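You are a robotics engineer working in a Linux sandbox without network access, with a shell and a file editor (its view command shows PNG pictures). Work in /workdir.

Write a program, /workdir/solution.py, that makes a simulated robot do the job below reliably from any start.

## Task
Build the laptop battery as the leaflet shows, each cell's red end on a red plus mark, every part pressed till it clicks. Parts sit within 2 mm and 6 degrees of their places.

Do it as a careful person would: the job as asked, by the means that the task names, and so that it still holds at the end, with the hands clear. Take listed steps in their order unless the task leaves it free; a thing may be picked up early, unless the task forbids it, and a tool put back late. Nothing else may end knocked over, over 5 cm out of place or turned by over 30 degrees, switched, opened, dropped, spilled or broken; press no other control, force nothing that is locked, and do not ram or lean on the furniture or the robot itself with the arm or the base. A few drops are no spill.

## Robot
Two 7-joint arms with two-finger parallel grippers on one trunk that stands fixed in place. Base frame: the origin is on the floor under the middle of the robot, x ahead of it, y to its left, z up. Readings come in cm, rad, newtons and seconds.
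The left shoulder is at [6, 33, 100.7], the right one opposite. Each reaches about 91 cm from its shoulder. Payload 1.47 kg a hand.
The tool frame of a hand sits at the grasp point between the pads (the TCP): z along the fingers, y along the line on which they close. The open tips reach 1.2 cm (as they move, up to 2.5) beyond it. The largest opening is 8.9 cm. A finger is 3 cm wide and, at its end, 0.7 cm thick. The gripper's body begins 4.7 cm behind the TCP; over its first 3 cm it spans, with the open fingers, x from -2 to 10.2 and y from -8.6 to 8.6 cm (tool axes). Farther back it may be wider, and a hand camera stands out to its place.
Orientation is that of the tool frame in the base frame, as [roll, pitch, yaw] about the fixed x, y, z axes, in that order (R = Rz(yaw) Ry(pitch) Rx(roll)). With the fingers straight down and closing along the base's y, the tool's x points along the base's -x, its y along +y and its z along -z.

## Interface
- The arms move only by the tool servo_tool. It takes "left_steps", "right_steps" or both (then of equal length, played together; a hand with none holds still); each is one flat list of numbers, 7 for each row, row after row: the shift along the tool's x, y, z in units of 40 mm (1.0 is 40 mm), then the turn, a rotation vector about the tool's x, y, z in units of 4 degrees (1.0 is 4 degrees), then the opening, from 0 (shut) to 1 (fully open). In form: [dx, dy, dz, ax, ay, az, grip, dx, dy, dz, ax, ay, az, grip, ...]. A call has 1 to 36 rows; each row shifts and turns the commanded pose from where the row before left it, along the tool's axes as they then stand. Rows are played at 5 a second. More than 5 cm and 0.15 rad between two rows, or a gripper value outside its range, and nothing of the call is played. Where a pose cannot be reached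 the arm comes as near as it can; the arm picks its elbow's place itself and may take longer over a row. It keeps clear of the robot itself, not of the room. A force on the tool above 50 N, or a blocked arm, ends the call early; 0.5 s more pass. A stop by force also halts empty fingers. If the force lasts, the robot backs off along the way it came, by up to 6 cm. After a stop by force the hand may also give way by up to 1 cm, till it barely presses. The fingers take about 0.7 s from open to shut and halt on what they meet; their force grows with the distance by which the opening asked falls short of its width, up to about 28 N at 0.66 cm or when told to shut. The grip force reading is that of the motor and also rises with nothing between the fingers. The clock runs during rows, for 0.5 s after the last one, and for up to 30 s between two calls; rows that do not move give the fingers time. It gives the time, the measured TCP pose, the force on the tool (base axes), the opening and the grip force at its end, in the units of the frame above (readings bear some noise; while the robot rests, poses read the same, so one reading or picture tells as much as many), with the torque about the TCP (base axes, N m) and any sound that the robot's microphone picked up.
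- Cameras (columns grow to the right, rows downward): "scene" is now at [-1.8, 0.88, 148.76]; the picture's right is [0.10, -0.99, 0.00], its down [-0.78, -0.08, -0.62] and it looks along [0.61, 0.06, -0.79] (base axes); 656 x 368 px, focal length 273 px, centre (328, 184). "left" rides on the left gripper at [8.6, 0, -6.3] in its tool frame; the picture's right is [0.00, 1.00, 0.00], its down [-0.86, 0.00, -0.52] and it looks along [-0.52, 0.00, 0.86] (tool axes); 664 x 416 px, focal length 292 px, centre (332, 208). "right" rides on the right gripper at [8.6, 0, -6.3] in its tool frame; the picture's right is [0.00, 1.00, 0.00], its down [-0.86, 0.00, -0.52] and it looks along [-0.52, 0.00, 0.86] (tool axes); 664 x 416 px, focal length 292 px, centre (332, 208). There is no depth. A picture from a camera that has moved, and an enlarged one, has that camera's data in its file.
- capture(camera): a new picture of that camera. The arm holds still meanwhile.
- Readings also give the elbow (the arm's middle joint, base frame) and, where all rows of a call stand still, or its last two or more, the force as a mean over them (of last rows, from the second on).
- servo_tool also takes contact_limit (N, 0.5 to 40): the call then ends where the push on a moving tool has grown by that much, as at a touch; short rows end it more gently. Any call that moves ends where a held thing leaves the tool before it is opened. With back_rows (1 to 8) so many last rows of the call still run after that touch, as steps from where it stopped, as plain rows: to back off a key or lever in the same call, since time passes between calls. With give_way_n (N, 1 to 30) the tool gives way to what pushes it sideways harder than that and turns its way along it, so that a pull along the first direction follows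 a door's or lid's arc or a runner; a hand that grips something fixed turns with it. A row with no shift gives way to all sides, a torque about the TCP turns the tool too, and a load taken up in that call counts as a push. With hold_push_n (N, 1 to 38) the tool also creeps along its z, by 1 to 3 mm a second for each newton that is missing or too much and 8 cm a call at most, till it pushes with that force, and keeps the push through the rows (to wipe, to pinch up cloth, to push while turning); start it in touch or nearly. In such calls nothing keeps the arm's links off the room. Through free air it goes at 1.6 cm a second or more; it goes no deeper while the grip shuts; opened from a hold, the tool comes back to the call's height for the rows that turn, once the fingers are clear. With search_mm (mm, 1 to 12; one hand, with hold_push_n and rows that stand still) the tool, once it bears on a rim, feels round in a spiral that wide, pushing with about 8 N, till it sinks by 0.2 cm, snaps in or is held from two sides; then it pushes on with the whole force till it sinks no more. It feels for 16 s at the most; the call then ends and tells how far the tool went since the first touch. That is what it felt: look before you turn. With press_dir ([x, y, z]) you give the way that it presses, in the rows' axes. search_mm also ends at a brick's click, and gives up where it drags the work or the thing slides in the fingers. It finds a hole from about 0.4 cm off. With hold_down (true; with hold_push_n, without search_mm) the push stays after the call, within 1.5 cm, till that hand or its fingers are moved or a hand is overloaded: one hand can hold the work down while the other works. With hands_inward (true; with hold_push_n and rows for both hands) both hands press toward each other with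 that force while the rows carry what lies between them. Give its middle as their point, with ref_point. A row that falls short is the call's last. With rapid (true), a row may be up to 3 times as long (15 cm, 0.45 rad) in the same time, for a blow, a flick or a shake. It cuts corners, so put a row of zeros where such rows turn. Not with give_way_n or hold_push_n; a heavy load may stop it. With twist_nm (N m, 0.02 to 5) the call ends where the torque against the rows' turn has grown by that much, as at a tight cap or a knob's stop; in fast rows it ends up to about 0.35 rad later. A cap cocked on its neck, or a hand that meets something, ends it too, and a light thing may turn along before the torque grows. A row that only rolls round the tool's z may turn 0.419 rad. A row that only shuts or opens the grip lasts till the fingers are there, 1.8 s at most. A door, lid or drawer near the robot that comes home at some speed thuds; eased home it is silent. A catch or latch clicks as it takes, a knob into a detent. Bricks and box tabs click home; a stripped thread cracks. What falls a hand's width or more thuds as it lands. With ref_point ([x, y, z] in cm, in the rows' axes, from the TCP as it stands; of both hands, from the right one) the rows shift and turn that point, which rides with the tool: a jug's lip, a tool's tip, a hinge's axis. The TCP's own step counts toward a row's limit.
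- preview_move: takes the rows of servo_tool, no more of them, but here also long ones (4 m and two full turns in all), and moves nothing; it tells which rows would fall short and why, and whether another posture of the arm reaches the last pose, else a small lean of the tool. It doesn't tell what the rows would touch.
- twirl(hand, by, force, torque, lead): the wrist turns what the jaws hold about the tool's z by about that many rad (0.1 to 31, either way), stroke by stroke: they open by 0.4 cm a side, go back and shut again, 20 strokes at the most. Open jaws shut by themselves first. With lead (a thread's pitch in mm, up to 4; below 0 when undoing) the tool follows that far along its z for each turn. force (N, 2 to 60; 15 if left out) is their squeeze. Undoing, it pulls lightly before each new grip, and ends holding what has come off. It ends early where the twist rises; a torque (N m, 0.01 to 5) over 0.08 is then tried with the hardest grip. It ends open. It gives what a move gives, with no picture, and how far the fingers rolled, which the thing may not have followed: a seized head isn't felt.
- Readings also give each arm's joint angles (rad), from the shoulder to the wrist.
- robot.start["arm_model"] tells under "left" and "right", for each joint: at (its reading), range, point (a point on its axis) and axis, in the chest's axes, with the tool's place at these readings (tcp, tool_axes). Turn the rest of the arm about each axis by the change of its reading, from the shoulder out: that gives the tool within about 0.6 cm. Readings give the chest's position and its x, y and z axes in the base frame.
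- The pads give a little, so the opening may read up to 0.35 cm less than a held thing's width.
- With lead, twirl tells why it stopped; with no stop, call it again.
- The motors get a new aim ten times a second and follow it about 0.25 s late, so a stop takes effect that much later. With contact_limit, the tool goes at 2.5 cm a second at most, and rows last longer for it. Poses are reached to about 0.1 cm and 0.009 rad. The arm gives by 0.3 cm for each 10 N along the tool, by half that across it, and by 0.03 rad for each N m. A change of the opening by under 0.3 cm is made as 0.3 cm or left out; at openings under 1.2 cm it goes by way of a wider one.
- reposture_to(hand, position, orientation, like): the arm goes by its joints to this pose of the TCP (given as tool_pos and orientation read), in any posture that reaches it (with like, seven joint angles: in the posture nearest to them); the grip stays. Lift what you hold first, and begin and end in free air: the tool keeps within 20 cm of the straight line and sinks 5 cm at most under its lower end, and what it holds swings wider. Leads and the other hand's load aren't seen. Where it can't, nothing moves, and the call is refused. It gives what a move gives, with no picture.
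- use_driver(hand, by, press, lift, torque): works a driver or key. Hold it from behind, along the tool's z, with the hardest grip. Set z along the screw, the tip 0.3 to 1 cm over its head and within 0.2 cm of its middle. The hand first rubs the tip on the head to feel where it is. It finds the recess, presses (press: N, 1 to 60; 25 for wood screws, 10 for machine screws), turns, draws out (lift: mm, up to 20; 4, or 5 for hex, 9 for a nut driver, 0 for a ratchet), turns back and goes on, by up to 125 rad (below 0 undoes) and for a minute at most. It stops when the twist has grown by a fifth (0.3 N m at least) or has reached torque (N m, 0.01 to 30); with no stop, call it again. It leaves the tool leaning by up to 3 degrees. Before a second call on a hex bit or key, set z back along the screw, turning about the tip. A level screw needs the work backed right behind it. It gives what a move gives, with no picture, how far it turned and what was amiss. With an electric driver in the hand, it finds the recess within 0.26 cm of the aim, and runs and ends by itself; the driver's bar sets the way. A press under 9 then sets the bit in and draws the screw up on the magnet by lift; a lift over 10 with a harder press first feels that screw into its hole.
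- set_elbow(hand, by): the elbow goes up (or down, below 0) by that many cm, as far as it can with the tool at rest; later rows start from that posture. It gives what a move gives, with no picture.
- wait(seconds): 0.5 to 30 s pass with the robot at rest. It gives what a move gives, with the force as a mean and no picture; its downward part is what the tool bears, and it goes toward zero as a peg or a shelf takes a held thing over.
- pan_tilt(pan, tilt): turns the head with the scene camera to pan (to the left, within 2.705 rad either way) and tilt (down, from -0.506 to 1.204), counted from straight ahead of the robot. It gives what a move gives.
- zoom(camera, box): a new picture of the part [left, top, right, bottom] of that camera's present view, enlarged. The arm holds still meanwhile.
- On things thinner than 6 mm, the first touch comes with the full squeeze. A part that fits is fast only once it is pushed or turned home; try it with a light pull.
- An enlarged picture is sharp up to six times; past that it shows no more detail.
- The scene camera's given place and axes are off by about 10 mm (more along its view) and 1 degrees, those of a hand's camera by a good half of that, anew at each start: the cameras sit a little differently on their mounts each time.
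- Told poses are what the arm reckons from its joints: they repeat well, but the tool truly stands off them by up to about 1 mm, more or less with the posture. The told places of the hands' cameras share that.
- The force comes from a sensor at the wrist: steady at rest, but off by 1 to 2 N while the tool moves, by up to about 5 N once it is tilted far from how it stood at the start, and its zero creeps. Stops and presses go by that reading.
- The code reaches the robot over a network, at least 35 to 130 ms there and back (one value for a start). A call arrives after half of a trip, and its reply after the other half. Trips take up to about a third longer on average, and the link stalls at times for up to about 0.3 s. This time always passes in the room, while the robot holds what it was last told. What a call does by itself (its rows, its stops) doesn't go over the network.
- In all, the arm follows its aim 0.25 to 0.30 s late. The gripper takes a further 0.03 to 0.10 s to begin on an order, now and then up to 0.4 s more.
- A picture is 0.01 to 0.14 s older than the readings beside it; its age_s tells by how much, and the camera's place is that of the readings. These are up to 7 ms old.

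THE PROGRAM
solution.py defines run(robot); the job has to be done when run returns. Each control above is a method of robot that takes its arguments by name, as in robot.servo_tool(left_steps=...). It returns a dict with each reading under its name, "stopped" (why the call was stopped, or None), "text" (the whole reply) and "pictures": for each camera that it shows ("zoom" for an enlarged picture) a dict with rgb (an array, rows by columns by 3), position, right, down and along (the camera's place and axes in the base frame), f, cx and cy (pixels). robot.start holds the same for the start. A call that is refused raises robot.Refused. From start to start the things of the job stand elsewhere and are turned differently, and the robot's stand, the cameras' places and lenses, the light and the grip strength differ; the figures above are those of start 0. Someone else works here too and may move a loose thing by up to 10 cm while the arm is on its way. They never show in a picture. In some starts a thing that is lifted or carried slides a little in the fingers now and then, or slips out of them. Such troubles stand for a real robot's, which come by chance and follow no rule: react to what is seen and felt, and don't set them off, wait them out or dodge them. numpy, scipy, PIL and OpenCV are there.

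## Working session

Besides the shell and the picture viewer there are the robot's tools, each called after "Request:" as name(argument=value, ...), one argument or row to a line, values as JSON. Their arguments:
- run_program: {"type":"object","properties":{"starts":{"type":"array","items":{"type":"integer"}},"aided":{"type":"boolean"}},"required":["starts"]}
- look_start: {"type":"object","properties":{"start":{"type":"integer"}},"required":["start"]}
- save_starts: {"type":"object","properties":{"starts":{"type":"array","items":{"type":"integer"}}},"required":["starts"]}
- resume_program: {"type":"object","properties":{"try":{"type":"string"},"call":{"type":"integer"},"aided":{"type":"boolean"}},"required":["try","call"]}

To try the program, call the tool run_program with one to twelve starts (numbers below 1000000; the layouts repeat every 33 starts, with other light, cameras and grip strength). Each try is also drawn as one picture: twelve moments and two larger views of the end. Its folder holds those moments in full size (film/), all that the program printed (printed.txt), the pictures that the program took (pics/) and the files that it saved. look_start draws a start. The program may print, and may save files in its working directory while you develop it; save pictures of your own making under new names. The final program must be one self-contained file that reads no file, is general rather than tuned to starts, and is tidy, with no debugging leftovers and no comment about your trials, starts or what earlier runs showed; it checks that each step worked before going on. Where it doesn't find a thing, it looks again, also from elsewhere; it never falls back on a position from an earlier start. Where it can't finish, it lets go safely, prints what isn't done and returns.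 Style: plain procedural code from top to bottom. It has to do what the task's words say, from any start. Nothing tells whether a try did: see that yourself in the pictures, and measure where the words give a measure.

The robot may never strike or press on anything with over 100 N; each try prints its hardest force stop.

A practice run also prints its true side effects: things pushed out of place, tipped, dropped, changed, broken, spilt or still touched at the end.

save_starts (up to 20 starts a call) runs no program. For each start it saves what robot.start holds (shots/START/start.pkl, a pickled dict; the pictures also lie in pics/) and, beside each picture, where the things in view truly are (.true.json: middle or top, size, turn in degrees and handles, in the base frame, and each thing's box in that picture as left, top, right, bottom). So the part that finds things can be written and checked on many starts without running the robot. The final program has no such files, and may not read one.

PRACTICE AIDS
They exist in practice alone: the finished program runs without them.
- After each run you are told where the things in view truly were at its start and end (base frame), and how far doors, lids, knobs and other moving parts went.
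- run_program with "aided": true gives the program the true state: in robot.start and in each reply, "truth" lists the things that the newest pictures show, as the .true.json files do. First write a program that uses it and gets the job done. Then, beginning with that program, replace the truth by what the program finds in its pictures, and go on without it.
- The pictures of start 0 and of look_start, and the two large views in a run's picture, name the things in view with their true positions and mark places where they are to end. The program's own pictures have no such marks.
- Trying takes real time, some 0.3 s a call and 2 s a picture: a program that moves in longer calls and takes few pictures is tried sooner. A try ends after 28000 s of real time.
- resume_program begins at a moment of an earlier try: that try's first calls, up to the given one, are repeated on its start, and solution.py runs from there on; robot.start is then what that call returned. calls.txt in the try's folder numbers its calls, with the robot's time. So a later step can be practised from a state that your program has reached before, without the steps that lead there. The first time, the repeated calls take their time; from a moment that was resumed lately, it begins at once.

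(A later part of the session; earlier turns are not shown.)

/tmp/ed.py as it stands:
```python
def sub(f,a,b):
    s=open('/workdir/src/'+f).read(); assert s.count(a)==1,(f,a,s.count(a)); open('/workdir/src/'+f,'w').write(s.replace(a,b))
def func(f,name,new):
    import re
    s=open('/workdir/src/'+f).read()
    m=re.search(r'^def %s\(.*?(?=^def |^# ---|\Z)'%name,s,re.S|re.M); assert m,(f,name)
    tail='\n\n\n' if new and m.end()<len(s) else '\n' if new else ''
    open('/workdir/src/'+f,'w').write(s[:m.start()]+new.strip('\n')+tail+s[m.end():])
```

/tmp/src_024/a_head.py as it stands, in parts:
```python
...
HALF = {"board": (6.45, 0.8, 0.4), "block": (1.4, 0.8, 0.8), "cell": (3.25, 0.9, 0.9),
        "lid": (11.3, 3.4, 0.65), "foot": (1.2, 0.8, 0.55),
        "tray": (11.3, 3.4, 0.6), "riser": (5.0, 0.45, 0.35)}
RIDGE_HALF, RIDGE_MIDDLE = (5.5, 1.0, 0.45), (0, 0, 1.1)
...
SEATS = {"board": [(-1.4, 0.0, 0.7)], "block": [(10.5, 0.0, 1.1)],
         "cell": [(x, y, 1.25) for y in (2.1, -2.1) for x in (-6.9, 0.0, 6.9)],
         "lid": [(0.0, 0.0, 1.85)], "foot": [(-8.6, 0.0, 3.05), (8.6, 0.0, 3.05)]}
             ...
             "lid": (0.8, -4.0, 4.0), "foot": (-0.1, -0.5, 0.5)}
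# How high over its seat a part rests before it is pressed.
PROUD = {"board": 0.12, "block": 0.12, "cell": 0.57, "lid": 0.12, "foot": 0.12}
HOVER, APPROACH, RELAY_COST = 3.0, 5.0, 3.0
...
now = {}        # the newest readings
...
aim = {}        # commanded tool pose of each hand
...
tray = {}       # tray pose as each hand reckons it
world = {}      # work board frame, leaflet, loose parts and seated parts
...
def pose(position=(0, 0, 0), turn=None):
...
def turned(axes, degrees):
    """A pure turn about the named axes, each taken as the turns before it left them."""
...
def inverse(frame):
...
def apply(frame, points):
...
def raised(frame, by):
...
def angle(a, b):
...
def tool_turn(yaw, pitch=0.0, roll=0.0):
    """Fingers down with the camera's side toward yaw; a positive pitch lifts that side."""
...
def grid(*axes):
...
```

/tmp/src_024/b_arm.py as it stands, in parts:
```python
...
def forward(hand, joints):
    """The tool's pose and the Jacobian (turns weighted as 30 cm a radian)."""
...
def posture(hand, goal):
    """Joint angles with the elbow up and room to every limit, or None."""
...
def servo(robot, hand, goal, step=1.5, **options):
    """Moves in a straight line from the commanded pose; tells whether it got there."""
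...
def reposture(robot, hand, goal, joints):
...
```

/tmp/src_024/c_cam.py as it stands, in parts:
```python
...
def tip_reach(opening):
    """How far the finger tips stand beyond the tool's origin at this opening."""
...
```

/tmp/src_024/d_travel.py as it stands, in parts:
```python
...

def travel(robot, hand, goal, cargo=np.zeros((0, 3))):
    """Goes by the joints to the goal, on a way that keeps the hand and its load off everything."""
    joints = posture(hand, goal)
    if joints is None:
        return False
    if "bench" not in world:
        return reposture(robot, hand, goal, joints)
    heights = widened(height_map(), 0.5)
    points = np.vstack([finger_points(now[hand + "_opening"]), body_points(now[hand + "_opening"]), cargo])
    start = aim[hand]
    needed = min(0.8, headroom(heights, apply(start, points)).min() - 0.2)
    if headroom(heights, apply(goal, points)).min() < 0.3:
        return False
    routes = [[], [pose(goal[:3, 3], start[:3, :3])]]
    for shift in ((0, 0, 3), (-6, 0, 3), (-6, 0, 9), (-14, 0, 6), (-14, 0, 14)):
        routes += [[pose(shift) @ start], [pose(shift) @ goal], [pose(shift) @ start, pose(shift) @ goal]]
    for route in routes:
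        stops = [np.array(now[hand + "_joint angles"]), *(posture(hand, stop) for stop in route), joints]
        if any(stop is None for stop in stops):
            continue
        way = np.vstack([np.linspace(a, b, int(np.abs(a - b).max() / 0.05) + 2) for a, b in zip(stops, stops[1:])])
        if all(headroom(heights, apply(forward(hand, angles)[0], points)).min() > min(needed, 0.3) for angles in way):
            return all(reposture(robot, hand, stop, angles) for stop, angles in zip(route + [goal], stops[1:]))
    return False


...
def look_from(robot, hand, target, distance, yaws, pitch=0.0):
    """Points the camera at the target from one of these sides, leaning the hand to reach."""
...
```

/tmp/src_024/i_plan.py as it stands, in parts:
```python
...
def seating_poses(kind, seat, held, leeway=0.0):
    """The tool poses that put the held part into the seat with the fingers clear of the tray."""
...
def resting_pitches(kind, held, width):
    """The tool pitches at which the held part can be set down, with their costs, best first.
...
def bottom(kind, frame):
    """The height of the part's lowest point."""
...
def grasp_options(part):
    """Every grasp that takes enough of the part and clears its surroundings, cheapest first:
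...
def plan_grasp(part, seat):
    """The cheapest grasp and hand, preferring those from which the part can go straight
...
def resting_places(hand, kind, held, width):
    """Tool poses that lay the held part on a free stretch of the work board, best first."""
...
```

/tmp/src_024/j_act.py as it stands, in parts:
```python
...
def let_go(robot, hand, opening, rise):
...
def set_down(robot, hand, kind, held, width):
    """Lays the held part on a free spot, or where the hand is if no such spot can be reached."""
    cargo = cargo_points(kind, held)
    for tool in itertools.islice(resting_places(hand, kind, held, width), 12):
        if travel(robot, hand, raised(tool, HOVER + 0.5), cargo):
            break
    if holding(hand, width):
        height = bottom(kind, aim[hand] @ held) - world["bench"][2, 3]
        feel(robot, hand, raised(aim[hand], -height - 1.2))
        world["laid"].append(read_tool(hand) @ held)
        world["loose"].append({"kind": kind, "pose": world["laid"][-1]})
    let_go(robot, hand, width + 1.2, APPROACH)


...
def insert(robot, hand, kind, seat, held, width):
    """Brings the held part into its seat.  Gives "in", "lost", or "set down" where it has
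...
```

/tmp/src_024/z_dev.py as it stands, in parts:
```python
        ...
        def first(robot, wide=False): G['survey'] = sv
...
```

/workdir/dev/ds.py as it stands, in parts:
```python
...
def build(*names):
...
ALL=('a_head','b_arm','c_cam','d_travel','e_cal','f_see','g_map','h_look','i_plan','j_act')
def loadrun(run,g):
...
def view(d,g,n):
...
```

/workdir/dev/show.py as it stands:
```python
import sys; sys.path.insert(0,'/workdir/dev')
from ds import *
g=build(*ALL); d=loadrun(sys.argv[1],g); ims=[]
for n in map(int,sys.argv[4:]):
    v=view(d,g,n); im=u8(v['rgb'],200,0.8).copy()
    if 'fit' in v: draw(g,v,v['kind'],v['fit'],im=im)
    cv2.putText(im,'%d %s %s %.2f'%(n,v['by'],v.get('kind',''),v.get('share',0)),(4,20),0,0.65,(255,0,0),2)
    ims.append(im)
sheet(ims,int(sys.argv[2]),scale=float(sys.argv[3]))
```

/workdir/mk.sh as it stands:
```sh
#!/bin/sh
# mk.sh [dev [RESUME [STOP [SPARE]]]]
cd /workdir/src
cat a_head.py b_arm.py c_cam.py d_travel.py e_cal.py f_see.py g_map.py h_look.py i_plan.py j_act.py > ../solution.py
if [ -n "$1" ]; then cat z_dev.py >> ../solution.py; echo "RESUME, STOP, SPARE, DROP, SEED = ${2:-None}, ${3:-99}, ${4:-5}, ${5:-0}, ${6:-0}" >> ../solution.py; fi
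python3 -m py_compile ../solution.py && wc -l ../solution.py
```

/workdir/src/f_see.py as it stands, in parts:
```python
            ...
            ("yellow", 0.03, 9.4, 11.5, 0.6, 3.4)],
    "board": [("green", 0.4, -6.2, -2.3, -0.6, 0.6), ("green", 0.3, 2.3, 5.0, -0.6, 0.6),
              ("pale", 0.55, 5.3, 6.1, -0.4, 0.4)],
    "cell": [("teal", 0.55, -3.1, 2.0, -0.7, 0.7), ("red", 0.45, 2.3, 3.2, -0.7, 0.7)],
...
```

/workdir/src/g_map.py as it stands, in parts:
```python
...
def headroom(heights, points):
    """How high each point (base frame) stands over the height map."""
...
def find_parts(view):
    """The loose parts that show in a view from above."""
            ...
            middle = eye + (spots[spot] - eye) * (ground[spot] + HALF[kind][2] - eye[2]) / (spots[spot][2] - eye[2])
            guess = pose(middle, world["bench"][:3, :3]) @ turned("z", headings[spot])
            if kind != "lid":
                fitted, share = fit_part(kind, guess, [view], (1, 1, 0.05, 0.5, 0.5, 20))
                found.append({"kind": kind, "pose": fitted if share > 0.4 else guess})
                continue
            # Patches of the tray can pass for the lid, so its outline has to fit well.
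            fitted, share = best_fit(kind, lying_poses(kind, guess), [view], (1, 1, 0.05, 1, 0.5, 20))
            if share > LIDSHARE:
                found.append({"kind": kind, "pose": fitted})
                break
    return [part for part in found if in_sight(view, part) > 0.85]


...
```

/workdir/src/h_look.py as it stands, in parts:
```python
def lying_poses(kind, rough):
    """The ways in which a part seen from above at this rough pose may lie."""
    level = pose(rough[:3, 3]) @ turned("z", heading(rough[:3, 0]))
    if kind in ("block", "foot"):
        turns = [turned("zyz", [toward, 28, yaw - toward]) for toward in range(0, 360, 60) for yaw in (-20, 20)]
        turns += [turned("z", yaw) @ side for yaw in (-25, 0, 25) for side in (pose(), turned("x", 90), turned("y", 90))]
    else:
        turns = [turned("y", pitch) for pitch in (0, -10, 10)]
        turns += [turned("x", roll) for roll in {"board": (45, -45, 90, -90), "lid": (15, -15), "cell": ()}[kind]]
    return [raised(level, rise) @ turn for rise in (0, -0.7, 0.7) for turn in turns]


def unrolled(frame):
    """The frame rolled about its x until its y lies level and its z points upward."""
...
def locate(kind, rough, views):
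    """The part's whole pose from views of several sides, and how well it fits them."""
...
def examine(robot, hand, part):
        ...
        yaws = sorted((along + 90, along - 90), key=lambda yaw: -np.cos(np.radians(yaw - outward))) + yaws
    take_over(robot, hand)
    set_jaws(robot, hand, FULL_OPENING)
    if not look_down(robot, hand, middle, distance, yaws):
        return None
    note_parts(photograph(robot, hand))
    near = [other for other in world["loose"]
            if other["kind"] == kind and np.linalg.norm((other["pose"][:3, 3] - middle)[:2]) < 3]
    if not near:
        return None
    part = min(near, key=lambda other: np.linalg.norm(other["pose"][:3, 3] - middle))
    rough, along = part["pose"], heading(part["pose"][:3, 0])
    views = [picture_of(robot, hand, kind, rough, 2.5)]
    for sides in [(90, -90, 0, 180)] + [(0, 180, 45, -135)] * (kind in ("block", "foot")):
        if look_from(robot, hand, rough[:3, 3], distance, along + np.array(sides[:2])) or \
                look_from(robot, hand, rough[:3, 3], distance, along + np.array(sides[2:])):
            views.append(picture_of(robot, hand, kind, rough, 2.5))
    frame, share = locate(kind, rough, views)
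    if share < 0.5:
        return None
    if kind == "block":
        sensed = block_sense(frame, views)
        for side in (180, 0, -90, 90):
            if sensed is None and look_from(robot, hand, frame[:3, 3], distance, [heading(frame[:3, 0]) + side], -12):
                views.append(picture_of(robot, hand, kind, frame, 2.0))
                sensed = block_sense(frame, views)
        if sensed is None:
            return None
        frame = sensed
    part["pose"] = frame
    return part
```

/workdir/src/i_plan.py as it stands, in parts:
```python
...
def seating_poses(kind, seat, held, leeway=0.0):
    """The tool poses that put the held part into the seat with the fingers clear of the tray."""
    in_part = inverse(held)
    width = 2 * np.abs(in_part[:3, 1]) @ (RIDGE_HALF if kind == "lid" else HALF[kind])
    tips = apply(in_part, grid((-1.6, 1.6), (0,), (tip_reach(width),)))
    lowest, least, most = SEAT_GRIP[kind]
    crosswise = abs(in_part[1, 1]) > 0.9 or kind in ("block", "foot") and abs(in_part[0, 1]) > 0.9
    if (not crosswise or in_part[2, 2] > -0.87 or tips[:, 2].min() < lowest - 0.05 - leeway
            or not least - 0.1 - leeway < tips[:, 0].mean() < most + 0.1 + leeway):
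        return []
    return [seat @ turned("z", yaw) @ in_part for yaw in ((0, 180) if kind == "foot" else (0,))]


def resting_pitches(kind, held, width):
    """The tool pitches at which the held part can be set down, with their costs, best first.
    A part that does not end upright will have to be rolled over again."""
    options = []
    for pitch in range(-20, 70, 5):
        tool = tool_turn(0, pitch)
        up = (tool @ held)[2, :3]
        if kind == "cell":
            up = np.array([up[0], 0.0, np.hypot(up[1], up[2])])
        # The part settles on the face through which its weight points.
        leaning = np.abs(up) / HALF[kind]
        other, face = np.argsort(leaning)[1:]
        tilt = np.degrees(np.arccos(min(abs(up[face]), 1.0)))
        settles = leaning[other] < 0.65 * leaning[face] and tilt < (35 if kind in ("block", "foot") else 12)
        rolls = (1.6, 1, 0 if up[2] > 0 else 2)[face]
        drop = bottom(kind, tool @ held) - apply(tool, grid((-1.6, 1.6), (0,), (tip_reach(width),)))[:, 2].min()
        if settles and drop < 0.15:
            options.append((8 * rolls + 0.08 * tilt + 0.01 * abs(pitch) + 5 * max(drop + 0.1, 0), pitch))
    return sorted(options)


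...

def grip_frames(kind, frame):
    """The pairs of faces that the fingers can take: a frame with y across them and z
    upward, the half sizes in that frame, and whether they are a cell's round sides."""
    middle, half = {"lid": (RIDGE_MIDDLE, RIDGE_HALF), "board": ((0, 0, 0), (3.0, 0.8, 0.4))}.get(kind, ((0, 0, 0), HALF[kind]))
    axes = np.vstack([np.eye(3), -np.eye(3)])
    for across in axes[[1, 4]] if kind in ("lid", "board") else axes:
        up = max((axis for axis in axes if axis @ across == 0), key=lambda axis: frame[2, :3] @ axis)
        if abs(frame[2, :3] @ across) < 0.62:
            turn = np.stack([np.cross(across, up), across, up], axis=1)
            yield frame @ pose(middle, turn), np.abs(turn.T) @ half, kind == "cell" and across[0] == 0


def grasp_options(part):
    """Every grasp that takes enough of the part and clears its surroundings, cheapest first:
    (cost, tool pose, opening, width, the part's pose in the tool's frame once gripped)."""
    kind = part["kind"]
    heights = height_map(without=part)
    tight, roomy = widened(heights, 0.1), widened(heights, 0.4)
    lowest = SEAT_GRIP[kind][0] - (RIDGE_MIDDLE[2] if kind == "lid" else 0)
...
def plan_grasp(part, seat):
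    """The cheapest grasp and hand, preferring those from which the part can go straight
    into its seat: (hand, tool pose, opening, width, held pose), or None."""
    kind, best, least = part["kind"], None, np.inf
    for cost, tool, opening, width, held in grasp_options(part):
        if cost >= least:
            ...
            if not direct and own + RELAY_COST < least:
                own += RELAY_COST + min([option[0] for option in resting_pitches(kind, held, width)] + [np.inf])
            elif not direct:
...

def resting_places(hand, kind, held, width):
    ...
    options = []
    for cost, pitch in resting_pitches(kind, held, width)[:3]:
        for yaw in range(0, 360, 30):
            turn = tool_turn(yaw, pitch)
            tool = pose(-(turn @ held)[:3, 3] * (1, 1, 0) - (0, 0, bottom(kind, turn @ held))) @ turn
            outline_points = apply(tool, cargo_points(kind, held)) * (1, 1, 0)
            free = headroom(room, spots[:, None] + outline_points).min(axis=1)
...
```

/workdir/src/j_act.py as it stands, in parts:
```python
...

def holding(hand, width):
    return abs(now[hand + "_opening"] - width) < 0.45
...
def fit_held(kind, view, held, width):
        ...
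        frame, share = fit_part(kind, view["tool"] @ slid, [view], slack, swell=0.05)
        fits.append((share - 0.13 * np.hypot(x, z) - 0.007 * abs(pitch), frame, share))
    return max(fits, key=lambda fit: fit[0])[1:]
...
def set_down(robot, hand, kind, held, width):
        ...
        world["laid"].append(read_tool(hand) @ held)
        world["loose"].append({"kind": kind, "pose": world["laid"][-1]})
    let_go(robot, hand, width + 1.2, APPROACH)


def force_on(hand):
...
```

```bash
cd /tmp && cat > /tmp/e5.py <<'EOF'
from ed import *
import re
sub('g_map.py','share > LIDSHARE','share > 0.44')
sub('h_look.py','''    if not near:
        return None
    part = min(near, key=lambda other: np.linalg.norm(other["pose"][:3, 3] - middle))
''','''    if near:
        part = min(near, key=lambda other: np.linalg.norm(other["pose"][:3, 3] - middle))
    elif kind in ("lid", "board"):
        # Tipped over, these show poorly from straight above: the side views decide.
        world["loose"].append(part)
    else:
        return None
''')
sub('h_look.py','''    for sides in [(90, -90, 0, 180)] + [(0, 180, 45, -135)] * (kind in ("block", "foot")):
        if look_from(robot, hand, rough[:3, 3], distance, along + np.array(sides[:2])) or \\
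                look_from(robot, hand, rough[:3, 3], distance, along + np.array(sides[2:])):
            views.append''','''    for sides in along + np.array(SIDE_VIEWS[kind]):
        if any(look_from(robot, hand, rough[:3, 3], distance, pair) for pair in (sides[:2], sides[2:])):
            views.append''')
sub('h_look.py','''def lying_poses(kind, rough):''','''# The sides from which a part is measured, from its heading: for each view, two good ones and two to make do with.
SIDE_VIEWS = {"board": [(90, -90, 0, 180), (-90, 90, 180, 0)], "cell": [(90, -90, 0, 180)], "lid": [(90, -90, 0, 180)],
              "block": [(90, -90, 0, 180), (0, 180, 45, -135)], "foot": [(90, -90, 0, 180), (0, 180, 45, -135)]}


def lying_poses(kind, rough):''')

# --- tipped board
sub('i_plan.py','''    crosswise = abs(in_part[1, 1]) > 0.9 or kind in ("block", "foot") and abs(in_part[0, 1]) > 0.9''',
'''    crosswise = abs(in_part[1, 1]) > 0.97 or kind in ("block", "foot") and abs(in_part[0, 1]) > 0.97''')
func('i_plan.py','resting_pitches','''
def resting_leans(kind, held, width):
    """The tool's (cost, pitch, roll) with which the held part can be set down, best first.
    A part that does not end upright will have to be rolled over again."""
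    if kind == "board" and abs(held[1, 2]) > TIPPED:
        # Leaned toward its bare side, a board that is held on edge falls flat.
        return [(0.0, 0, max((35, -35), key=lambda roll: (tool_turn(0, 0, roll) @ held)[2, 2]))]
    options = []
    for pitch in range(-20, 70, 5):
        tool = tool_turn(0, pitch)
        up = (tool @ held)[2, :3]
        if kind == "cell":
            up = np.array([up[0], 0.0, np.hypot(up[1], up[2])])
        # The part settles on the face through which its weight points.
        leaning = np.abs(up) / HALF[kind]
        other, face = np.argsort(leaning)[1:]
        tilt = np.degrees(np.arccos(min(abs(up[face]), 1.0)))
        settles = leaning[other] < 0.65 * leaning[face] and tilt < (35 if kind in ("block", "foot") else 12)
        rolls = (1.6, 1, 0 if up[2] > 0 else 2)[face]
        drop = bottom(kind, tool @ held) - apply(tool, grid((-1.6, 1.6), (0,), (tip_reach(width),)))[:, 2].min()
        if settles and drop < 0.15:
            options.append((8 * rolls + 0.08 * tilt + 0.01 * abs(pitch) + 5 * max(drop + 0.1, 0), pitch, 0))
    return sorted(options)
''')
func('i_plan.py','grip_frames','''
def grip_frames(kind, frame):
    """The pairs of sides that the fingers can take: a frame with y across them and z upward,
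    the half sizes in that frame, and whether the fingers meet them along a line only."""
    middle, half = GRIP_BOX.get(kind, ((0, 0, 0), HALF[kind]))
    if kind == "board" and abs(frame[2, 1]) > TIPPED:
        # A board that has tipped sideways is taken as it lies, across its outermost edges.
        level = unrolled(frame)
        for yaw in (0, 180):
            yield raised(level, -0.3) @ turned("z", yaw), np.abs(level[:3, :3].T @ frame[:3, :3]) @ half, True
        return
    axes = np.vstack([np.eye(3), -np.eye(3)])
    for across in axes[[1, 4]] if kind in GRIP_BOX else axes:
        up = max((axis for axis in axes if axis @ across == 0), key=lambda axis: frame[2, :3] @ axis)
        if abs(frame[2, :3] @ across) < 0.62:
            turn = np.stack([np.cross(across, up), across, up], axis=1)
            yield frame @ pose(middle, turn), np.abs(turn.T) @ half, kind == "cell" and across[0] == 0
''')
sub('i_plan.py','resting_pitches(kind, held, width)] + [np.inf])','resting_leans(kind, held, width)] + [np.inf])')
sub('i_plan.py','''    for cost, pitch in resting_pitches(kind, held, width)[:3]:
        for yaw in range(0, 360, 30):
            turn = tool_turn(yaw, pitch)
            tool = pose(-(turn @ held)[:3, 3] * (1, 1, 0) - (0, 0, bottom(kind, turn @ held))) @ turn
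''','''    for cost, pitch, roll in resting_leans(kind, held, width)[:3]:
        for yaw in range(0, 360, 30):
            turn = tool_turn(yaw, pitch, roll)
            lowest = min(bottom(kind, turn @ held), apply(turn, hand_points)[:, 2].min() - 0.05)
            tool = pose(-(turn @ held)[:3, 3] * (1, 1, 0) - (0, 0, lowest)) @ turn
''')
sub('a_head.py','''# How high over its seat''','''# Where the long parts are taken, as middle and half sizes: the lid's ridge and the board's shield.
GRIP_BOX = {"lid": (RIDGE_MIDDLE, RIDGE_HALF), "board": ((0, 0, 0), (3.0, 0.8, 0.4))}
# The sine of the sideways tilt from which the board counts as tipped.
TIPPED = 0.25
# How high over its seat''')
s=open('/workdir/src/j_act.py').read()
s=s.replace('holding(hand, width)','holding(hand, kind, width)')
open('/workdir/src/j_act.py','w').write(s)
func('j_act.py','holding','''
def holding(hand, kind, width):
    """Whether the fingers stand as wide as the part; a board may have turned on edge between them."""
    return (0.5 if kind == "board" else width - 0.45) < now[hand + "_opening"] < width + 0.45
''')
sub('j_act.py','''        world["loose"].append({"kind": kind, "pose": world["laid"][-1]})
''','''        world["loose"].append({"kind": kind, "pose": world["laid"][-1]})
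        # The lower finger of a hand that leans sideways needs room to open.
        servo(robot, hand, raised(aim[hand], 0.7 * abs(aim[hand][2, 1])))
''')
sub('j_act.py','0.007 * abs(pitch)','0.012 * abs(pitch)')

# --- slow carrying
sub('d_travel.py','''        if all(headroom(heights, apply(forward(hand, angles)[0], points)).min() > min(needed, 0.3) for angles in way):
            return all(reposture(robot, hand, stop, angles) for stop, angles in zip(route + [goal], stops[1:]))
    return False
''','''        tools = [forward(hand, angles)[0] for angles in way]
        if any(headroom(heights, apply(tool, points)).min() < needed for tool in tools):
            continue
        if len(cargo):
            # A part is carried slowly, so that it stays near if it should fall.
            return all(servo(robot, hand, tool) for tool in tools[:0:-8][::-1]) and reposture(robot, hand, goal, joints)
        return all(reposture(robot, hand, stop, angles) for stop, angles in zip(route + [goal], stops[1:]))
    return False
''')
sub('d_travel.py','needed = min(0.8, headroom','needed = min(0.3, headroom')
EOF
python3 /tmp/e5.py; cd /workdir; grep -n "holding(" src/*.py | wc -l
cat > /tmp/t6.py <<'EOF'
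import sys,time; sys.path.insert(0,'/workdir/dev')
from ds import *
for name,top,vs in (('024_start39',11,(12,11,8)),('024_start34',12,(13,14)),('024_start35',12,(13,14))):
    g=build(*ALL); d=loadrun(name,g); globals().update(g)
    world['missed']=[]; world['laid']=[]
    p=[p for p in find_parts(view(d,g,top)) if p['kind']=='board'][0]
    f,s=locate('board',p['pose'],[view(d,g,n) for n in vs])
    part={'kind':'board','pose':f}; rest=[p for p in world['loose'] if p['kind']!='board']; world['loose']=rest+[part]
    print(name,np.round((inverse(world['bench'])@f)[:3],2).tolist(),s)
    t=time.time(); r=plan_grasp(part,SEATS['board'][0])
    if r is None: print('NONE'); continue
    hand,tool,opening,width,held=r
    print(hand,'w %.2f o %.2f'%(width,opening),'lean %.0f'%angle(-tool[:3,2],(0,0,1)),'tip',np.round(apply(inverse(world['bench'])@tool,(0,0,tip_reach(width))),2),resting_leans('board',held,width),seating_poses('board',tray[hand],held,0.3),'%.1fs'%(time.time()-t))
    world['loose']=rest
    for tl in resting_places(hand,'board',held,width):
        print('    place',np.round((inverse(world['bench'])@tl@held)[:3,3],1),'lean %.0f'%angle(-tl[:3,2],(0,0,1)),'up',np.round((tl@held)[2,:3],2),'j',np.round(posture(hand,tl),2)); break
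EOF
python3 /tmp/t6.py
```

```text
8
024_start39 [[1.0, -0.02, -0.04, -1.15], [0.04, -0.01, 1.0, 0.45], [-0.02, -1.0, -0.01, 1.14]] 0.6121501207857459
left w 0.81 o 2.01 lean 1 tip [0.24 0.5  0.59] [(0.0, 0, -35)] [] 0.9s
    place [-16.5 -15.    1.2] lean 35 up [ 0.   -0.82  0.57] j [ 0.48  0.21  0.    2.47 -1.92  0.29 -2.37]
024_start34 [[1.0, 0.04, -0.03, -1.48], [-0.04, 0.46, -0.88, 0.42], [-0.03, 0.88, 0.47, 1.3]] 0.7906350521355451
left w 1.45 o 2.65 lean 1 tip [-0.09  0.36  0.51] [(0.0, 0, -35)] [] 0.8s
    place [ 10.5 -12.    1.6] lean 35 up [-0.    0.46  0.89] j [ 0.95  0.64  0.    1.79 -0.86  0.85 -2.61]
024_start35 [[1.0, -0.0, 0.0, -1.36], [-0.0, 0.79, 0.61, -0.16], [-0.0, -0.61, 0.79, 1.21]] 0.7648881180907332
right w 1.75 o 2.95 lean 0 tip [ 0.04 -0.16  0.63] [(0.0, 0, 35)] [] 0.5s
    place [-12.  -10.    1.5] lean 35 up [-0.   -0.05  1.  ] j [ 0.54  0.79  0.    1.52  0.77  0.98 -0.47]
```

```bash
cd /tmp && cat > /tmp/e6.py <<'EOF'
from ed import *
sub('d_travel.py','''        way = np.vstack([np.linspace(a, b, int(np.abs(a - b).max() / 0.05) + 2) for a, b in zip(stops, stops[1:])])
        tools = [forward(hand, angles)[0] for angles in way]
        if any(headroom(heights, apply(tool, points)).min() < needed for tool in tools):
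''','''        if any(headroom(heights, apply(tool, points)).min() < needed for tool in way_through(hand, stops, 0.05)):
''')
sub('d_travel.py','''            return all(servo(robot, hand, tool) for tool in tools[:0:-8][::-1]) and reposture(robot, hand, goal, joints)
''','''            carried = all(servo(robot, hand, tool) for tool in way_through(hand, stops, 0.4))
            return carried and reposture(robot, hand, goal, joints)
''')
sub('d_travel.py','''def travel(robot''','''def way_through(hand, stops, step):
    """Tool poses on the way through these postures, with no joint turning more than the step between two."""
    legs = [np.linspace(a, b, int(np.abs(a - b).max() / step) + 2)[1:] for a, b in zip(stops, stops[1:])]
    return [forward(hand, angles)[0] for angles in np.vstack(legs)]


def travel(robot''')
EOF
python3 /tmp/e6.py; cd /workdir; for s in 34 35 39; do awk '$2>128 && $2<146' runs/024_start$s/calls.txt | tr '\n' ';'; echo; grep TESTDROP runs/024_start$s/printed.txt; done; awk '$2>1012 && $2<1024' runs/024_start38/calls.txt | tr '\n' ';'; ./mk.sh dev "('024_start39',0,97)" 1 6
```

```text
87 128.6 s servo_tool;88 128.8 s zoom;89 129.8 s servo_tool;90 133.3 s servo_tool;91 134.4 s servo_tool;92 136.1 s servo_tool;93 137.5 s reposture_to;94 138.6 s servo_tool;95 139.7 s servo_tool;96 140.8 s servo_tool;97 142.3 s servo_tool;98 144.9 s reposture_to;99 145.8 s servo_tool;100 145.9 s capture;
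[ 141]    TESTDROP 1.0 True [0.1, -0.0, 3.5]
93 129.5 s servo_tool;94 130.7 s reposture_to;95 131.8 s servo_tool;96 132.8 s servo_tool;97 133.8 s servo_tool;98 135.5 s servo_tool;99 138.1 s reposture_to;100 138.9 s servo_tool;101 139.0 s capture;102 142.1 s reposture_to;103 142.9 s servo_tool;104 143.0 s capture;
[ 134]    TESTDROP 0.93 True [-0.1, -0.6, 3.5]
92 128.2 s servo_tool;93 129.8 s servo_tool;94 131.1 s reposture_to;95 132.1 s servo_tool;96 133.1 s servo_tool;97 134.4 s servo_tool;98 136.2 s servo_tool;99 138.8 s reposture_to;100 139.7 s servo_tool;101 139.7 s capture;102 143.3 s reposture_to;103 144.1 s servo_tool;104 144.2 s capture;
[ 134]    TESTDROP 0.93 True [-0.1, -0.6, 3.5]
697 1012.4 s servo_tool;698 1014.6 s servo_tool;699 1016.0 s reposture_to;700 1017.0 s servo_tool;701 1018.0 s servo_tool;702 1019.2 s servo_tool;703 1020.8 s servo_tool;704 1023.9 s reposture_to;1570 ../solution.py
```

Request:
resume_program(
  try="024_start39",
  call=97,
  aided=true,
)

```text
start 39: the program ran to its end; ended at 454 s after 203 calls; force stops 0; side effects: none; picture: runs/025_start39/film.png
truly, at the start (base frame, cm): control board middle [52.0, -1.0, 75.9], turned -90.0 degrees; yellow contact block middle [46.2, -8.4, 75.6], turned -107.0 degrees; battery cell middle [80.5, 20.3, 74.9], turned 97.0 degrees; battery cell middle [69.7, -26.8, 75.7], turned 6.0 degrees; battery cell middle [46.8, 0.7, 75.7], turned -92.0 degrees; battery cell middle [46.0, -14.5, 75.7], turned 44.0 degrees; battery cell middle [52.7, 29.5, 75.7], turned 135.0 degrees; battery cell middle [53.4, -27.4, 75.7], turned 95.0 degrees; battery lid middle [71.7, -3.0, 75.9], turned -90.0 degrees; grey battery foot middle [55.1, 9.3, 75.3], turned 175.0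 degrees; grey battery foot middle [55.6, -8.8, 75.3], turned -70.0 degrees; battery work board middle [59.5, -3.0, 74.7], turned -90.0 degrees; battery shell middle [61.5, -3.0, 75.6], turned -90.0 degrees
truly, at the end (base frame, cm): control board middle [61.6, -1.6, 75.5], turned -90.0 degrees; yellow contact block middle [46.2, -8.4, 75.6], turned -107.0 degrees; battery cell middle [80.5, 20.3, 74.9], turned 97.0 degrees; battery cell middle [69.7, -26.9, 75.7], turned 6.0 degrees; battery cell middle [46.9, 0.7, 75.7], turned -92.0 degrees; battery cell middle [46.1, -14.6, 75.7], turned 44.0 degrees; battery cell middle [52.8, 29.6, 75.7], turned 135.0 degrees; battery cell middle [53.6, -27.4, 75.7], turned 95.0 degrees; battery lid middle [71.7, -3.0, 75.9], turned -90.0 degrees; grey battery foot middle [55.1, 9.3, 75.3], turned 175.0 degrees; grey battery foot middle [55.6, -8.8, 75.3], turned -70.0 degrees
[ 134] == step 0 board call 97
[ 153] examine right board [52.0, -1.2, 75.9] v4 FAILED sh 0.05
[ 179] SURVEY False ce ce li ce ce ce ce bl fo fo 
[ 230] SURVEY True ce ce li ce ce ce ce bl fo fo 
[ 253] SURVEY False ce ce li ce bo ce ce ce bl fo fo 
[ 271] examine right board [62.0, -1.7, 76.0] v26 ERR [-0.04, -0.06, 0.07] yaw 0 tilt 90/92 sh 0.69
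[ 271]  plan right w0.8 gap0.6 lean0 roll-0 tip[1.4, 0.73, 0.02]
[ 290]  pick ok sh 0.78 shift [0.0, 0.06, -0.0] open 0.8 None
[ 295]    STOPPED stopped in row 7 (right hand): the held thing left the tool; the commanded pose is now the measured one
[ 321]  insert SET DOWN
[ 371] SURVEY True ce li ce ce bo ce ce ce bl fo fo 
[ 390] examine right board [58.6, -2.2, 76.4] v41 ERR [0.03, -0.05, 0.01] yaw -0 tilt 0/0 sh 0.76
[ 390]  plan right w1.6 gap0.6 lean0 roll0 tip[1.4, 0.0, -0.27]
[ 405]  pick ok sh 0.74 shift [-0.02, 0.0, -0.0] open 1.6 None
[ 414]  held v42 [0.03, 0.03, -0.06] [0.0, 0.1, -0.1] sh 0.93/0.94 ERR [0.03, 0.04, -0.09] yaw 0 tilt 0/0 off [0.04, -0.05, -0.04]
[ 420]   feel True over seat [0.04, -0.02, 0.07] [-0.5, -0.1, 0.6]
[ 422]  insert in
[ 429]   feel True over seat [0.02, 0.0, 0.1] [-0.1, -0.2, 0.6]
[ 438]   press clicked [[-2.0, -1.0, 13.0], [-3.0, -2.0, 16.0], [-4.0, -2.0, 17.0]]
[ 450]  check v44 True [0.01, 0.04, 0.02] [1.4, 0.2, 0.1] sh 0.73 ERR [-0.05, -0.04, -0.01] yaw 0 tilt 0/1
Not done: block, cell, cell, cell, cell, cell, cell, lid, foot, foot
real 481 s, cpu 80 {'reposture_to': [51.0, 179.0], 'servo_tool': [107.0, 179.0], 'capture': [31.0, 31.0], 'zoom': [14.0, 14.0]}
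```

```bash
cd /workdir; cat > /tmp/t7.py <<'EOF'
import sys,time; sys.path.insert(0,'/workdir/dev')
from ds import *
for name in sys.argv[1:]:
  out=[]
  for th in ((0.4,0.3,0.55),(0.25,0.2,0.35),(0.15,0.12,0.3)):
    g=build(*ALL); d=loadrun(name,g)
    g['world']['seated']=[]
    P=g['PATTERNS']; 
    for k in ('lid','cell','block'): P.pop(k)
    P['foot']=[("grey", 5.5, -1.15, 1.15, -0.75, 0.75)]
    P['board']=[(p[0],t)+p[2:] for p,t in zip(P['board'],th)]
    tot=[0,0,0]
    for n,v0 in enumerate(d['views']):
        if not (v0['by'].startswith('survey') or v0['by'].startswith('examine')): continue
        if n>(45 if '39' in name else 12): break
        v=view(d,g,n)
        T=[t for t in v['truth'] or [] if t['name']=='control board']
        f=[p for p in g['find_parts'](v) if p['kind']=='board']
        for p in f:
            if not T or np.linalg.norm(p['pose'][:2,3]-T[0]['centre'][:2])>1.6: tot[1]+=1
            elif np.cos(np.radians(g['heading'](p['pose'][:3,0])-T[0]['yaw']))<0: tot[2]+=1
            else: tot[0]+=1
    out.append(tot)
  print(name,out,flush=True)
EOF
(python3 /tmp/t7.py 024_start39 021_start13 021_start14 021_start15 021_start16 024_start33 024_start38 024_start36 016_start8 017_start3 > /tmp/a.txt &  python3 /tmp/t7.py 024_start34 021_start17 021_start18 021_start19 021_start9 024_start37 024_start40 017_start2 017_start11 017_start10 017_start12 017_start4 > /tmp/b.txt; wait); cat /tmp/a.txt /tmp/b.txt
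cd /tmp; cat > /tmp/e7.py <<'EOF'
from ed import *
sub('j_act.py','''        if travel(robot, hand, raised(tool, HOVER + 0.5), cargo):
''','''        if travel(robot, hand, raised(tool, HOVER + 0.5), cargo) or not holding(hand, kind, width):
''')
EOF
python3 e7.py; cd /workdir; ./mk.sh dev "('024_start34',0,96)" 1 6
```

```text
024_start39 [[14, 0, 0], [24, 0, 0], [28, 0, 3]]
021_start13 [[3, 0, 0], [3, 0, 0], [3, 0, 0]]
021_start14 [[3, 0, 0], [3, 0, 0], [3, 0, 0]]
021_start15 [[3, 0, 0], [3, 0, 0], [3, 0, 0]]
021_start16 [[3, 0, 0], [3, 0, 0], [3, 0, 0]]
024_start33 [[3, 0, 0], [3, 0, 0], [3, 0, 0]]
024_start38 [[3, 0, 0], [3, 0, 0], [3, 0, 0]]
024_start36 [[7, 0, 0], [7, 0, 0], [7, 0, 0]]
016_start8 [[3, 0, 0], [3, 0, 0], [3, 0, 0]]
017_start3 [[3, 0, 0], [3, 0, 0], [3, 1, 0]]
024_start34 [[7, 0, 0], [7, 0, 1], [7, 1, 1]]
021_start17 [[3, 0, 0], [3, 0, 0], [3, 0, 0]]
021_start18 [[3, 0, 0], [3, 0, 0], [3, 0, 0]]
021_start19 [[3, 0, 0], [3, 0, 0], [3, 0, 0]]
021_start9 [[3, 0, 0], [3, 0, 0], [3, 0, 0]]
024_start37 [[3, 0, 0], [3, 0, 0], [3, 2, 0]]
024_start40 [[3, 0, 0], [3, 0, 0], [3, 0, 0]]
017_start2 [[4, 0, 0], [4, 0, 0], [4, 0, 0]]
017_start11 [[3, 0, 0], [3, 0, 0], [3, 0, 0]]
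017_start10 [[3, 0, 0], [3, 0, 0], [3, 0, 0]]
017_start12 [[3, 0, 0], [3, 0, 0], [3, 0, 0]]
017_start4 [[3, 0, 0], [3, 0, 0], [3, 0, 0]]
1570 ../solution.py
```

Request:
resume_program(
  try="024_start34",
  call=96,
  aided=true,
)

```text
start 34: the program ran to its end; ended at 504 s after 251 calls; force stops 0; side effects: none; picture: runs/026_start34/film.png
truly, at the start (base frame, cm): control board middle [52.0, 4.0, 75.9], turned -90.0 degrees; yellow contact block middle [55.8, -27.7, 75.6], turned -109.0 degrees; battery cell middle [58.4, 33.0, 75.7], turned -9.0 degrees; battery cell middle [45.8, 2.5, 75.7], turned 104.0 degrees; battery cell middle [48.0, 16.3, 75.7], turned 162.0 degrees; battery cell middle [45.7, -14.3, 75.7], turned -32.0 degrees; battery cell middle [50.0, 28.7, 75.7], turned 68.0 degrees; battery cell middle [70.0, -16.7, 75.7], turned -78.0 degrees; battery lid middle [71.7, 2.0, 75.9], turned -90.0 degrees; grey battery foot middle [70.4, 22.5, 75.3], turned 113.0 degrees; grey battery foot middle [65.6, -12.3, 75.3], turned -54.0 degrees; battery work board middle [59.5, 2.0, 74.7], turned -90.0 degrees; battery shell middle [61.5, 2.0, 75.6], turned -90.0 degrees
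truly, at the end (base frame, cm): control board middle [50.0, -7.9, 75.6], turned 121.0 degrees; yellow contact block middle [55.8, -27.7, 75.6], turned -109.0 degrees; battery cell middle [58.4, 33.1, 75.7], turned -9.0 degrees; battery cell middle [45.7, 2.5, 75.7], turned 104.0 degrees; battery cell middle [48.0, 16.4, 75.7], turned 162.0 degrees; battery cell middle [45.6, -14.4, 75.7], turned -32.0 degrees; battery cell middle [49.9, 28.8, 75.7], turned 68.0 degrees; battery cell middle [69.9, -16.7, 75.7], turned -78.0 degrees; battery lid middle [71.7, 2.0, 75.9], turned -90.0 degrees; grey battery foot middle [70.4, 22.5, 75.3], turned 113.0 degrees; grey battery foot middle [65.6, -12.3, 75.3], turned -54.0 degrees
83] SURVEY False fo ce ce ce li ce bo ce ce bl fo 
[ 202] examine left board [61.9, 3.5, 76.0] v12 ERR [-0.04, -0.1, -0.18] yaw 1 tilt 62/58 sh 0.77
[ 202]  plan left w1.5 gap0.6 lean2 roll0 tip[1.41, -0.65, -0.4]
[ 219]  pick ok sh 0.74 shift [0.02, 0.04, -0.02] open 0.8 None
[ 237]   feel True over seat [0.03, -0.01, 1.11] [0.1, -0.6, 0.6]
[ 241]  insert SET DOWN
[ 258] examine right board [50.0, -7.8, 75.6] v17 ERR [-0.02, 0.14, -0.02] yaw 1 tilt 90/89 sh 0.66
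[ 258]  plan NO PLAN
[ 274] examine right board [50.0, -7.8, 75.5] v21 ERR [-0.03, 0.11, -0.08] yaw 1 tilt 90/89 sh 0.70
[ 274]  plan NO PLAN
[ 290] examine right board [50.0, -7.8, 75.5] v25 ERR [-0.03, 0.14, -0.05] yaw 1 tilt 90/89 sh 0.69
[ 290]  plan NO PLAN
[ 307] examine right board [50.0, -7.7, 75.6] v29 ERR [-0.02, 0.16, 0.02] yaw 1 tilt 90/90 sh 0.65
[ 307]  plan NO PLAN
[ 323] examine right board [50.0, -7.8, 75.6] v33 ERR [-0.03, 0.14, 0.0] yaw 1 tilt 90/89 sh 0.68
[ 323]  plan NO PLAN
[ 339] examine right board [50.0, -7.7, 75.6] v37 ERR [-0.02, 0.16, -0.01] yaw 1 tilt 90/89 sh 0.68
[ 339]  plan NO PLAN
[ 355] examine right board [50.0, -7.8, 75.5] v41 ERR [-0.02, 0.13, -0.07] yaw 1 tilt 90/89 sh 0.69
[ 355]  plan NO PLAN
[ 370] examine right board [50.0, -7.8, 75.5] v45 ERR [-0.03, 0.12, -0.07] yaw 1 tilt 90/89 sh 0.67
[ 370]  plan NO PLAN
[ 386] examine right board [50.0, -7.8, 75.6] v49 ERR [-0.0, 0.15, 0.03] yaw 1 tilt 90/89 sh 0.66
[ 386]  plan NO PLAN
[ 402] examine right board [50.0, -7.8, 75.5] v53 ERR [-0.03, 0.12, -0.07] yaw 1 tilt 90/89 sh 0.68
[ 402]  plan NO PLAN
[ 418] examine right board [50.0, -7.8, 75.6] v57 ERR [-0.03, 0.13, 0.01] yaw 1 tilt 90/90 sh 0.68
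[ 418]  plan NO PLAN
[ 434] examine right board [50.0, -7.8, 75.6] v61 ERR [-0.02, 0.11, -0.04] yaw 1 tilt 90/89 sh 0.68
[ 434]  plan NO PLAN
[ 450] examine right board [50.0, -7.7, 75.6] v65 ERR [-0.03, 0.17, -0.02] yaw 1 tilt 90/89 sh 0.68
[ 450]  plan NO PLAN
[ 466] examine right board [50.0, -7.8, 75.6] v69 ERR [-0.03, 0.13, 0.0] yaw 1 tilt 90/90 sh 0.67
[ 466]  plan NO PLAN
[ 482] examine right board [50.0, -7.8, 75.6] v73 ERR [-0.01, 0.13, -0.04] yaw 1 tilt 90/89 sh 0.67
[ 482]  plan NO PLAN
[ 499] examine right board [50.0, -7.8, 75.5] v77 ERR [-0.02, 0.12, -0.07] yaw 1 tilt 90/89 sh 0.69
[ 499]  plan NO PLAN
Not done: board, block, cell, cell, cell, cell, cell, cell, lid, foot, foot
real 498 s, cpu 91 {'servo_tool': [110.0, 177.0], 'reposture_to': [64.0, 153.0], 'capture': [22.0, 24.0], 'zoom': [55.0, 55.0]}
```

```bash
cd /workdir; ls runs/026_start34/film; python3 dev/show.py 026_start34 2 0.9 13 14 15 16; cat > /tmp/t8.py <<'EOF'
import sys,time; sys.path.insert(0,'/workdir/dev')
from ds import *
g=build(*ALL); d=loadrun('026_start34',g); globals().update(g)
part=[p for p in world['loose'] if p['kind']=='board']; print(len(part)); part=part[0]
print(np.round(inverse(world['bench'])@part['pose'],2))
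o=grasp_options(part); print(len(o))
for f,h,r in grip_frames('board',part['pose']): print(np.round(inverse(world['bench'])@f,2),h)
print([(p['kind'],np.round((inverse(world['bench'])@p['pose'])[:3,3],1)) for p in world['loose']])
EOF
python3 /tmp/t8.py
```

```text
00_0s.png
01_23s.png
02_47s.png
03_79s.png
04_105s.png
05_133s.png
06_166s.png
07_207s.png
08_258s.png
09_338s.png
10_422s.png
11_504s.png
1
[[-8.500e-01  1.000e-02 -5.200e-01  9.820e+00]
 [-5.200e-01 -1.000e-02  8.500e-01 -1.147e+01]
 [ 0.000e+00  1.000e+00  1.000e-02  7.800e-01]
 [ 0.000e+00  0.000e+00  0.000e+00  1.000e+00]]
0
[[ -0.85   0.52   0.     9.82]
 [ -0.52  -0.85   0.   -11.47]
 [  0.    -0.     1.     0.48]
 [  0.     0.     0.     1.  ]] [3.         0.40882311 0.80437486]
[[  0.85  -0.52   0.     9.82]
 [  0.52   0.85   0.   -11.47]
 [ -0.     0.     1.     0.48]
 [  0.     0.     0.     1.  ]] [3.         0.40882311 0.80437486]
[('cell', array([-31.1,  -3.1,   0.9])), ('cell', array([-14.5, -13.4,   0.9])), ('cell', array([-26.7, -11.6,   0.9])), ('cell', array([18.7,  8.4,  0.9])), ('block', array([29.8, -5.7,  0.8])), ('lid', array([ 0.1, 10.2,  0.6])), ('foot', array([-20.2,   8.9,   0.5])), ('cell', array([ 16.4, -15.9,   0.9])), ('cell', array([ -1.2, -16. ,   0.9])), ('foot', array([14.3,  4.1,  0.6])), ('foot', array([  9.1, -11.9,   0.5])), ('board', array([  9.8, -11.5,   0.8]))]
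```

View /workdir/pics/m.png

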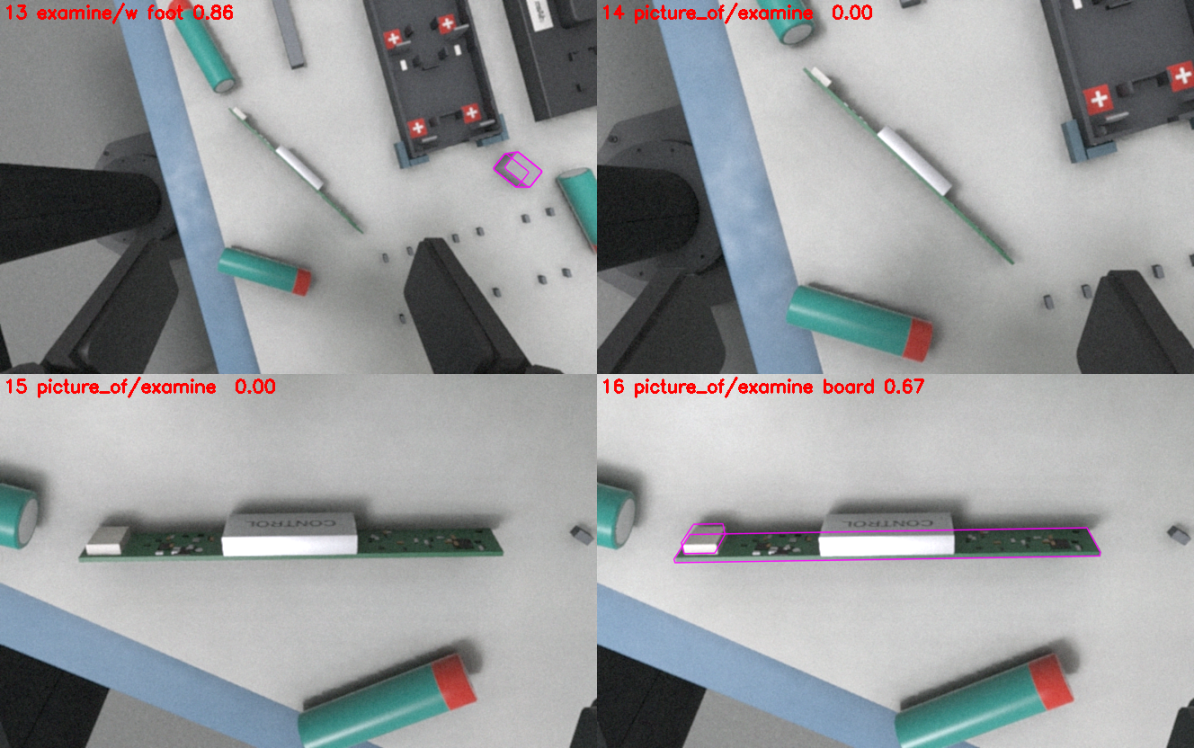

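```bash
cd /tmp; cat > /tmp/e8.py <<'EOF'
from ed import *
sub('f_see.py','''"board": [("green", 0.4, -6.2, -2.3, -0.6, 0.6), ("green", 0.3, 2.3, 5.0, -0.6, 0.6),
              ("pale", 0.55,''','''"board": [("green", 0.25, -6.2, -2.3, -0.6, 0.6), ("green", 0.2, 2.3, 5.0, -0.6, 0.6),
              ("pale", 0.4,''')
sub('h_look.py','''"board": [(90, -90, 0, 180), (-90, 90, 180, 0)]''','''"board": [(90, 90, 0, 180), (-90, -90, 180, 0)]''')
sub('h_look.py','''    part["pose"] = frame
    return part''','''    # Whatever else was taken to lie in the same place was a patch of this part.
    part["pose"] = frame
    world["loose"] = [part] + [other for other in world["loose"] if np.any(
        np.abs(apply(inverse(frame), other["pose"][:3, 3])) > np.array(HALF[kind]) + 0.4)]
    return part''')
sub('j_act.py','''        # The lower finger of a hand that leans sideways needs room to open.
        servo(robot, hand, raised(aim[hand], 0.7 * abs(aim[hand][2, 1])))
    let_go(robot, hand, width + 1.2, APPROACH)''','''    let_go(robot, hand, now[hand + "_opening"] + 0.8, APPROACH)''')
sub('i_plan.py','''        # A board that has tipped sideways is taken as it lies, across its outermost edges.
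        level = unrolled(frame)
        for yaw in (0, 180):
            yield raised(level, -0.3) @ turned("z", yaw), np.abs(level[:3, :3].T @ frame[:3, :3]) @ half, True
''','''        # A board that leans is taken across its outermost edges, one that stands steeply by its upper half.
        level = raised(unrolled(frame), 0.3 if abs(frame[2, 1]) > 0.8 else -0.3)
        for yaw in (0, 180):
            yield level @ turned("z", yaw), np.abs(level[:3, :3].T @ frame[:3, :3]) @ half, True
''')
EOF
python3 e8.py; cd /workdir; ./mk.sh dev "('024_start34',0,96)" 1 6
```

```text
1571 ../solution.py
```

Request:
resume_program(
  try="024_start34",
  call=96,
  aided=true,
)

```text
start 34: the program ran to its end; ended at 346 s after 127 calls; force stops 0; side effects: none; picture: runs/027_start34/film.png
truly, at the start (base frame, cm): control board middle [52.0, 4.0, 75.9], turned -90.0 degrees; yellow contact block middle [55.8, -27.7, 75.6], turned -109.0 degrees; battery cell middle [58.4, 33.0, 75.7], turned -9.0 degrees; battery cell middle [45.8, 2.5, 75.7], turned 104.0 degrees; battery cell middle [48.0, 16.3, 75.7], turned 162.0 degrees; battery cell middle [45.7, -14.3, 75.7], turned -32.0 degrees; battery cell middle [50.0, 28.7, 75.7], turned 68.0 degrees; battery cell middle [70.0, -16.7, 75.7], turned -78.0 degrees; battery lid middle [71.7, 2.0, 75.9], turned -90.0 degrees; grey battery foot middle [70.4, 22.5, 75.3], turned 113.0 degrees; grey battery foot middle [65.6, -12.3, 75.3], turned -54.0 degrees; battery work board middle [59.5, 2.0, 74.7], turned -90.0 degrees; battery shell middle [61.5, 2.0, 75.6], turned -90.0 degrees
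truly, at the end (base frame, cm): control board middle [61.5, 3.4, 75.5], turned -90.0 degrees; yellow contact block middle [55.8, -27.7, 75.6], turned -109.0 degrees; battery cell middle [58.4, 33.1, 75.7], turned -9.0 degrees; battery cell middle [45.7, 2.5, 75.7], turned 104.0 degrees; battery cell middle [48.0, 16.4, 75.7], turned 162.0 degrees; battery cell middle [45.6, -14.4, 75.7], turned -32.0 degrees; battery cell middle [49.9, 28.8, 75.7], turned 68.0 degrees; battery cell middle [69.9, -16.7, 75.7], turned -78.0 degrees; battery lid middle [71.7, 2.0, 75.9], turned -90.0 degrees; grey battery foot middle [70.4, 22.5, 75.3], turned 113.0 degrees; grey battery foot middle [65.6, -12.3, 75.3], turned -54.0 degrees
[ 141] == step 0 board call 96
[ 158] examine left board [51.9, 4.1, 75.8] v4 FAILED sh 0.05
[ 186] SURVEY False fo ce ce ce li ce bo ce ce bl fo 
[ 204] examine left board [61.8, 3.5, 76.1] v12 ERR [-0.06, -0.1, -0.14] yaw 0 tilt 62/61 sh 0.77
[ 204]  plan left w1.5 gap0.6 lean2 roll0 tip[0.69, 0.03, 0.02]
[ 220]  pick ok sh 0.76 shift [0.05, -0.02, 0.09] open 0.84 None
[ 238]   feel True over seat [-0.08, -0.1, 0.9] [-0.2, -0.5, 0.8]
[ 241]  insert SET DOWN
[ 259] examine right board [48.9, -8.7, 75.2] v17 ERR [-0.11, 0.03, -0.02] yaw 0 tilt 0/0 sh 0.62
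[ 259]  plan right w1.6 gap0.6 lean0 roll-0 tip[1.4, -0.0, -0.27]
[ 274]  pick ok sh 0.74 shift [-0.01, -0.01, -0.0] open 1.6 None
[ 295]  held v18 [-0.02, 0.03, -0.15] [0.0, -1.6, -0.1] sh 0.88/0.90 ERR [-0.02, -0.02, 0.01] yaw 0 tilt 1/1 off [-0.0, 0.01, -0.05]
[ 300]   feel True over seat [0.01, 0.05, 0.96] [-0.1, 0.4, 0.7]
[ 305]   EASE to 0.71  [[-1.0, -0.0, 6.0], [-1.0, -1.0, 6.0], [-2.0, -2.0, 9.0]]
[ 310]   feel True over seat [0.04, 0.0, 0.18] [-0.3, -0.2, 0.3]
[ 312]  insert in
[ 320]   feel True over seat [0.0, 0.08, 0.12] [0.2, 0.1, 0.7]
[ 330]   press clicked [[-3.0, -2.0, 14.0], [-4.0, -2.0, 16.0], [-4.0, -2.0, 16.0]]
[ 342]  check v20 True [-0.05, 0.04, 0.01] [0.7, 0.1, 0.1] sh 0.68 ERR [-0.01, 0.1, -0.03] yaw 0 tilt 0/1
Not done: block, cell, cell, cell, cell, cell, cell, lid, foot, foot
real 286 s, cpu 23 {'servo_tool': [83.0, 170.0], 'reposture_to': [23.0, 72.0], 'capture': [7.0, 7.0], 'zoom': [14.0, 15.0]}
```

```bash
cd /workdir; ./mk.sh dev "('024_start35',0,97)" 1 6
```

```text
1571 ../solution.py
```

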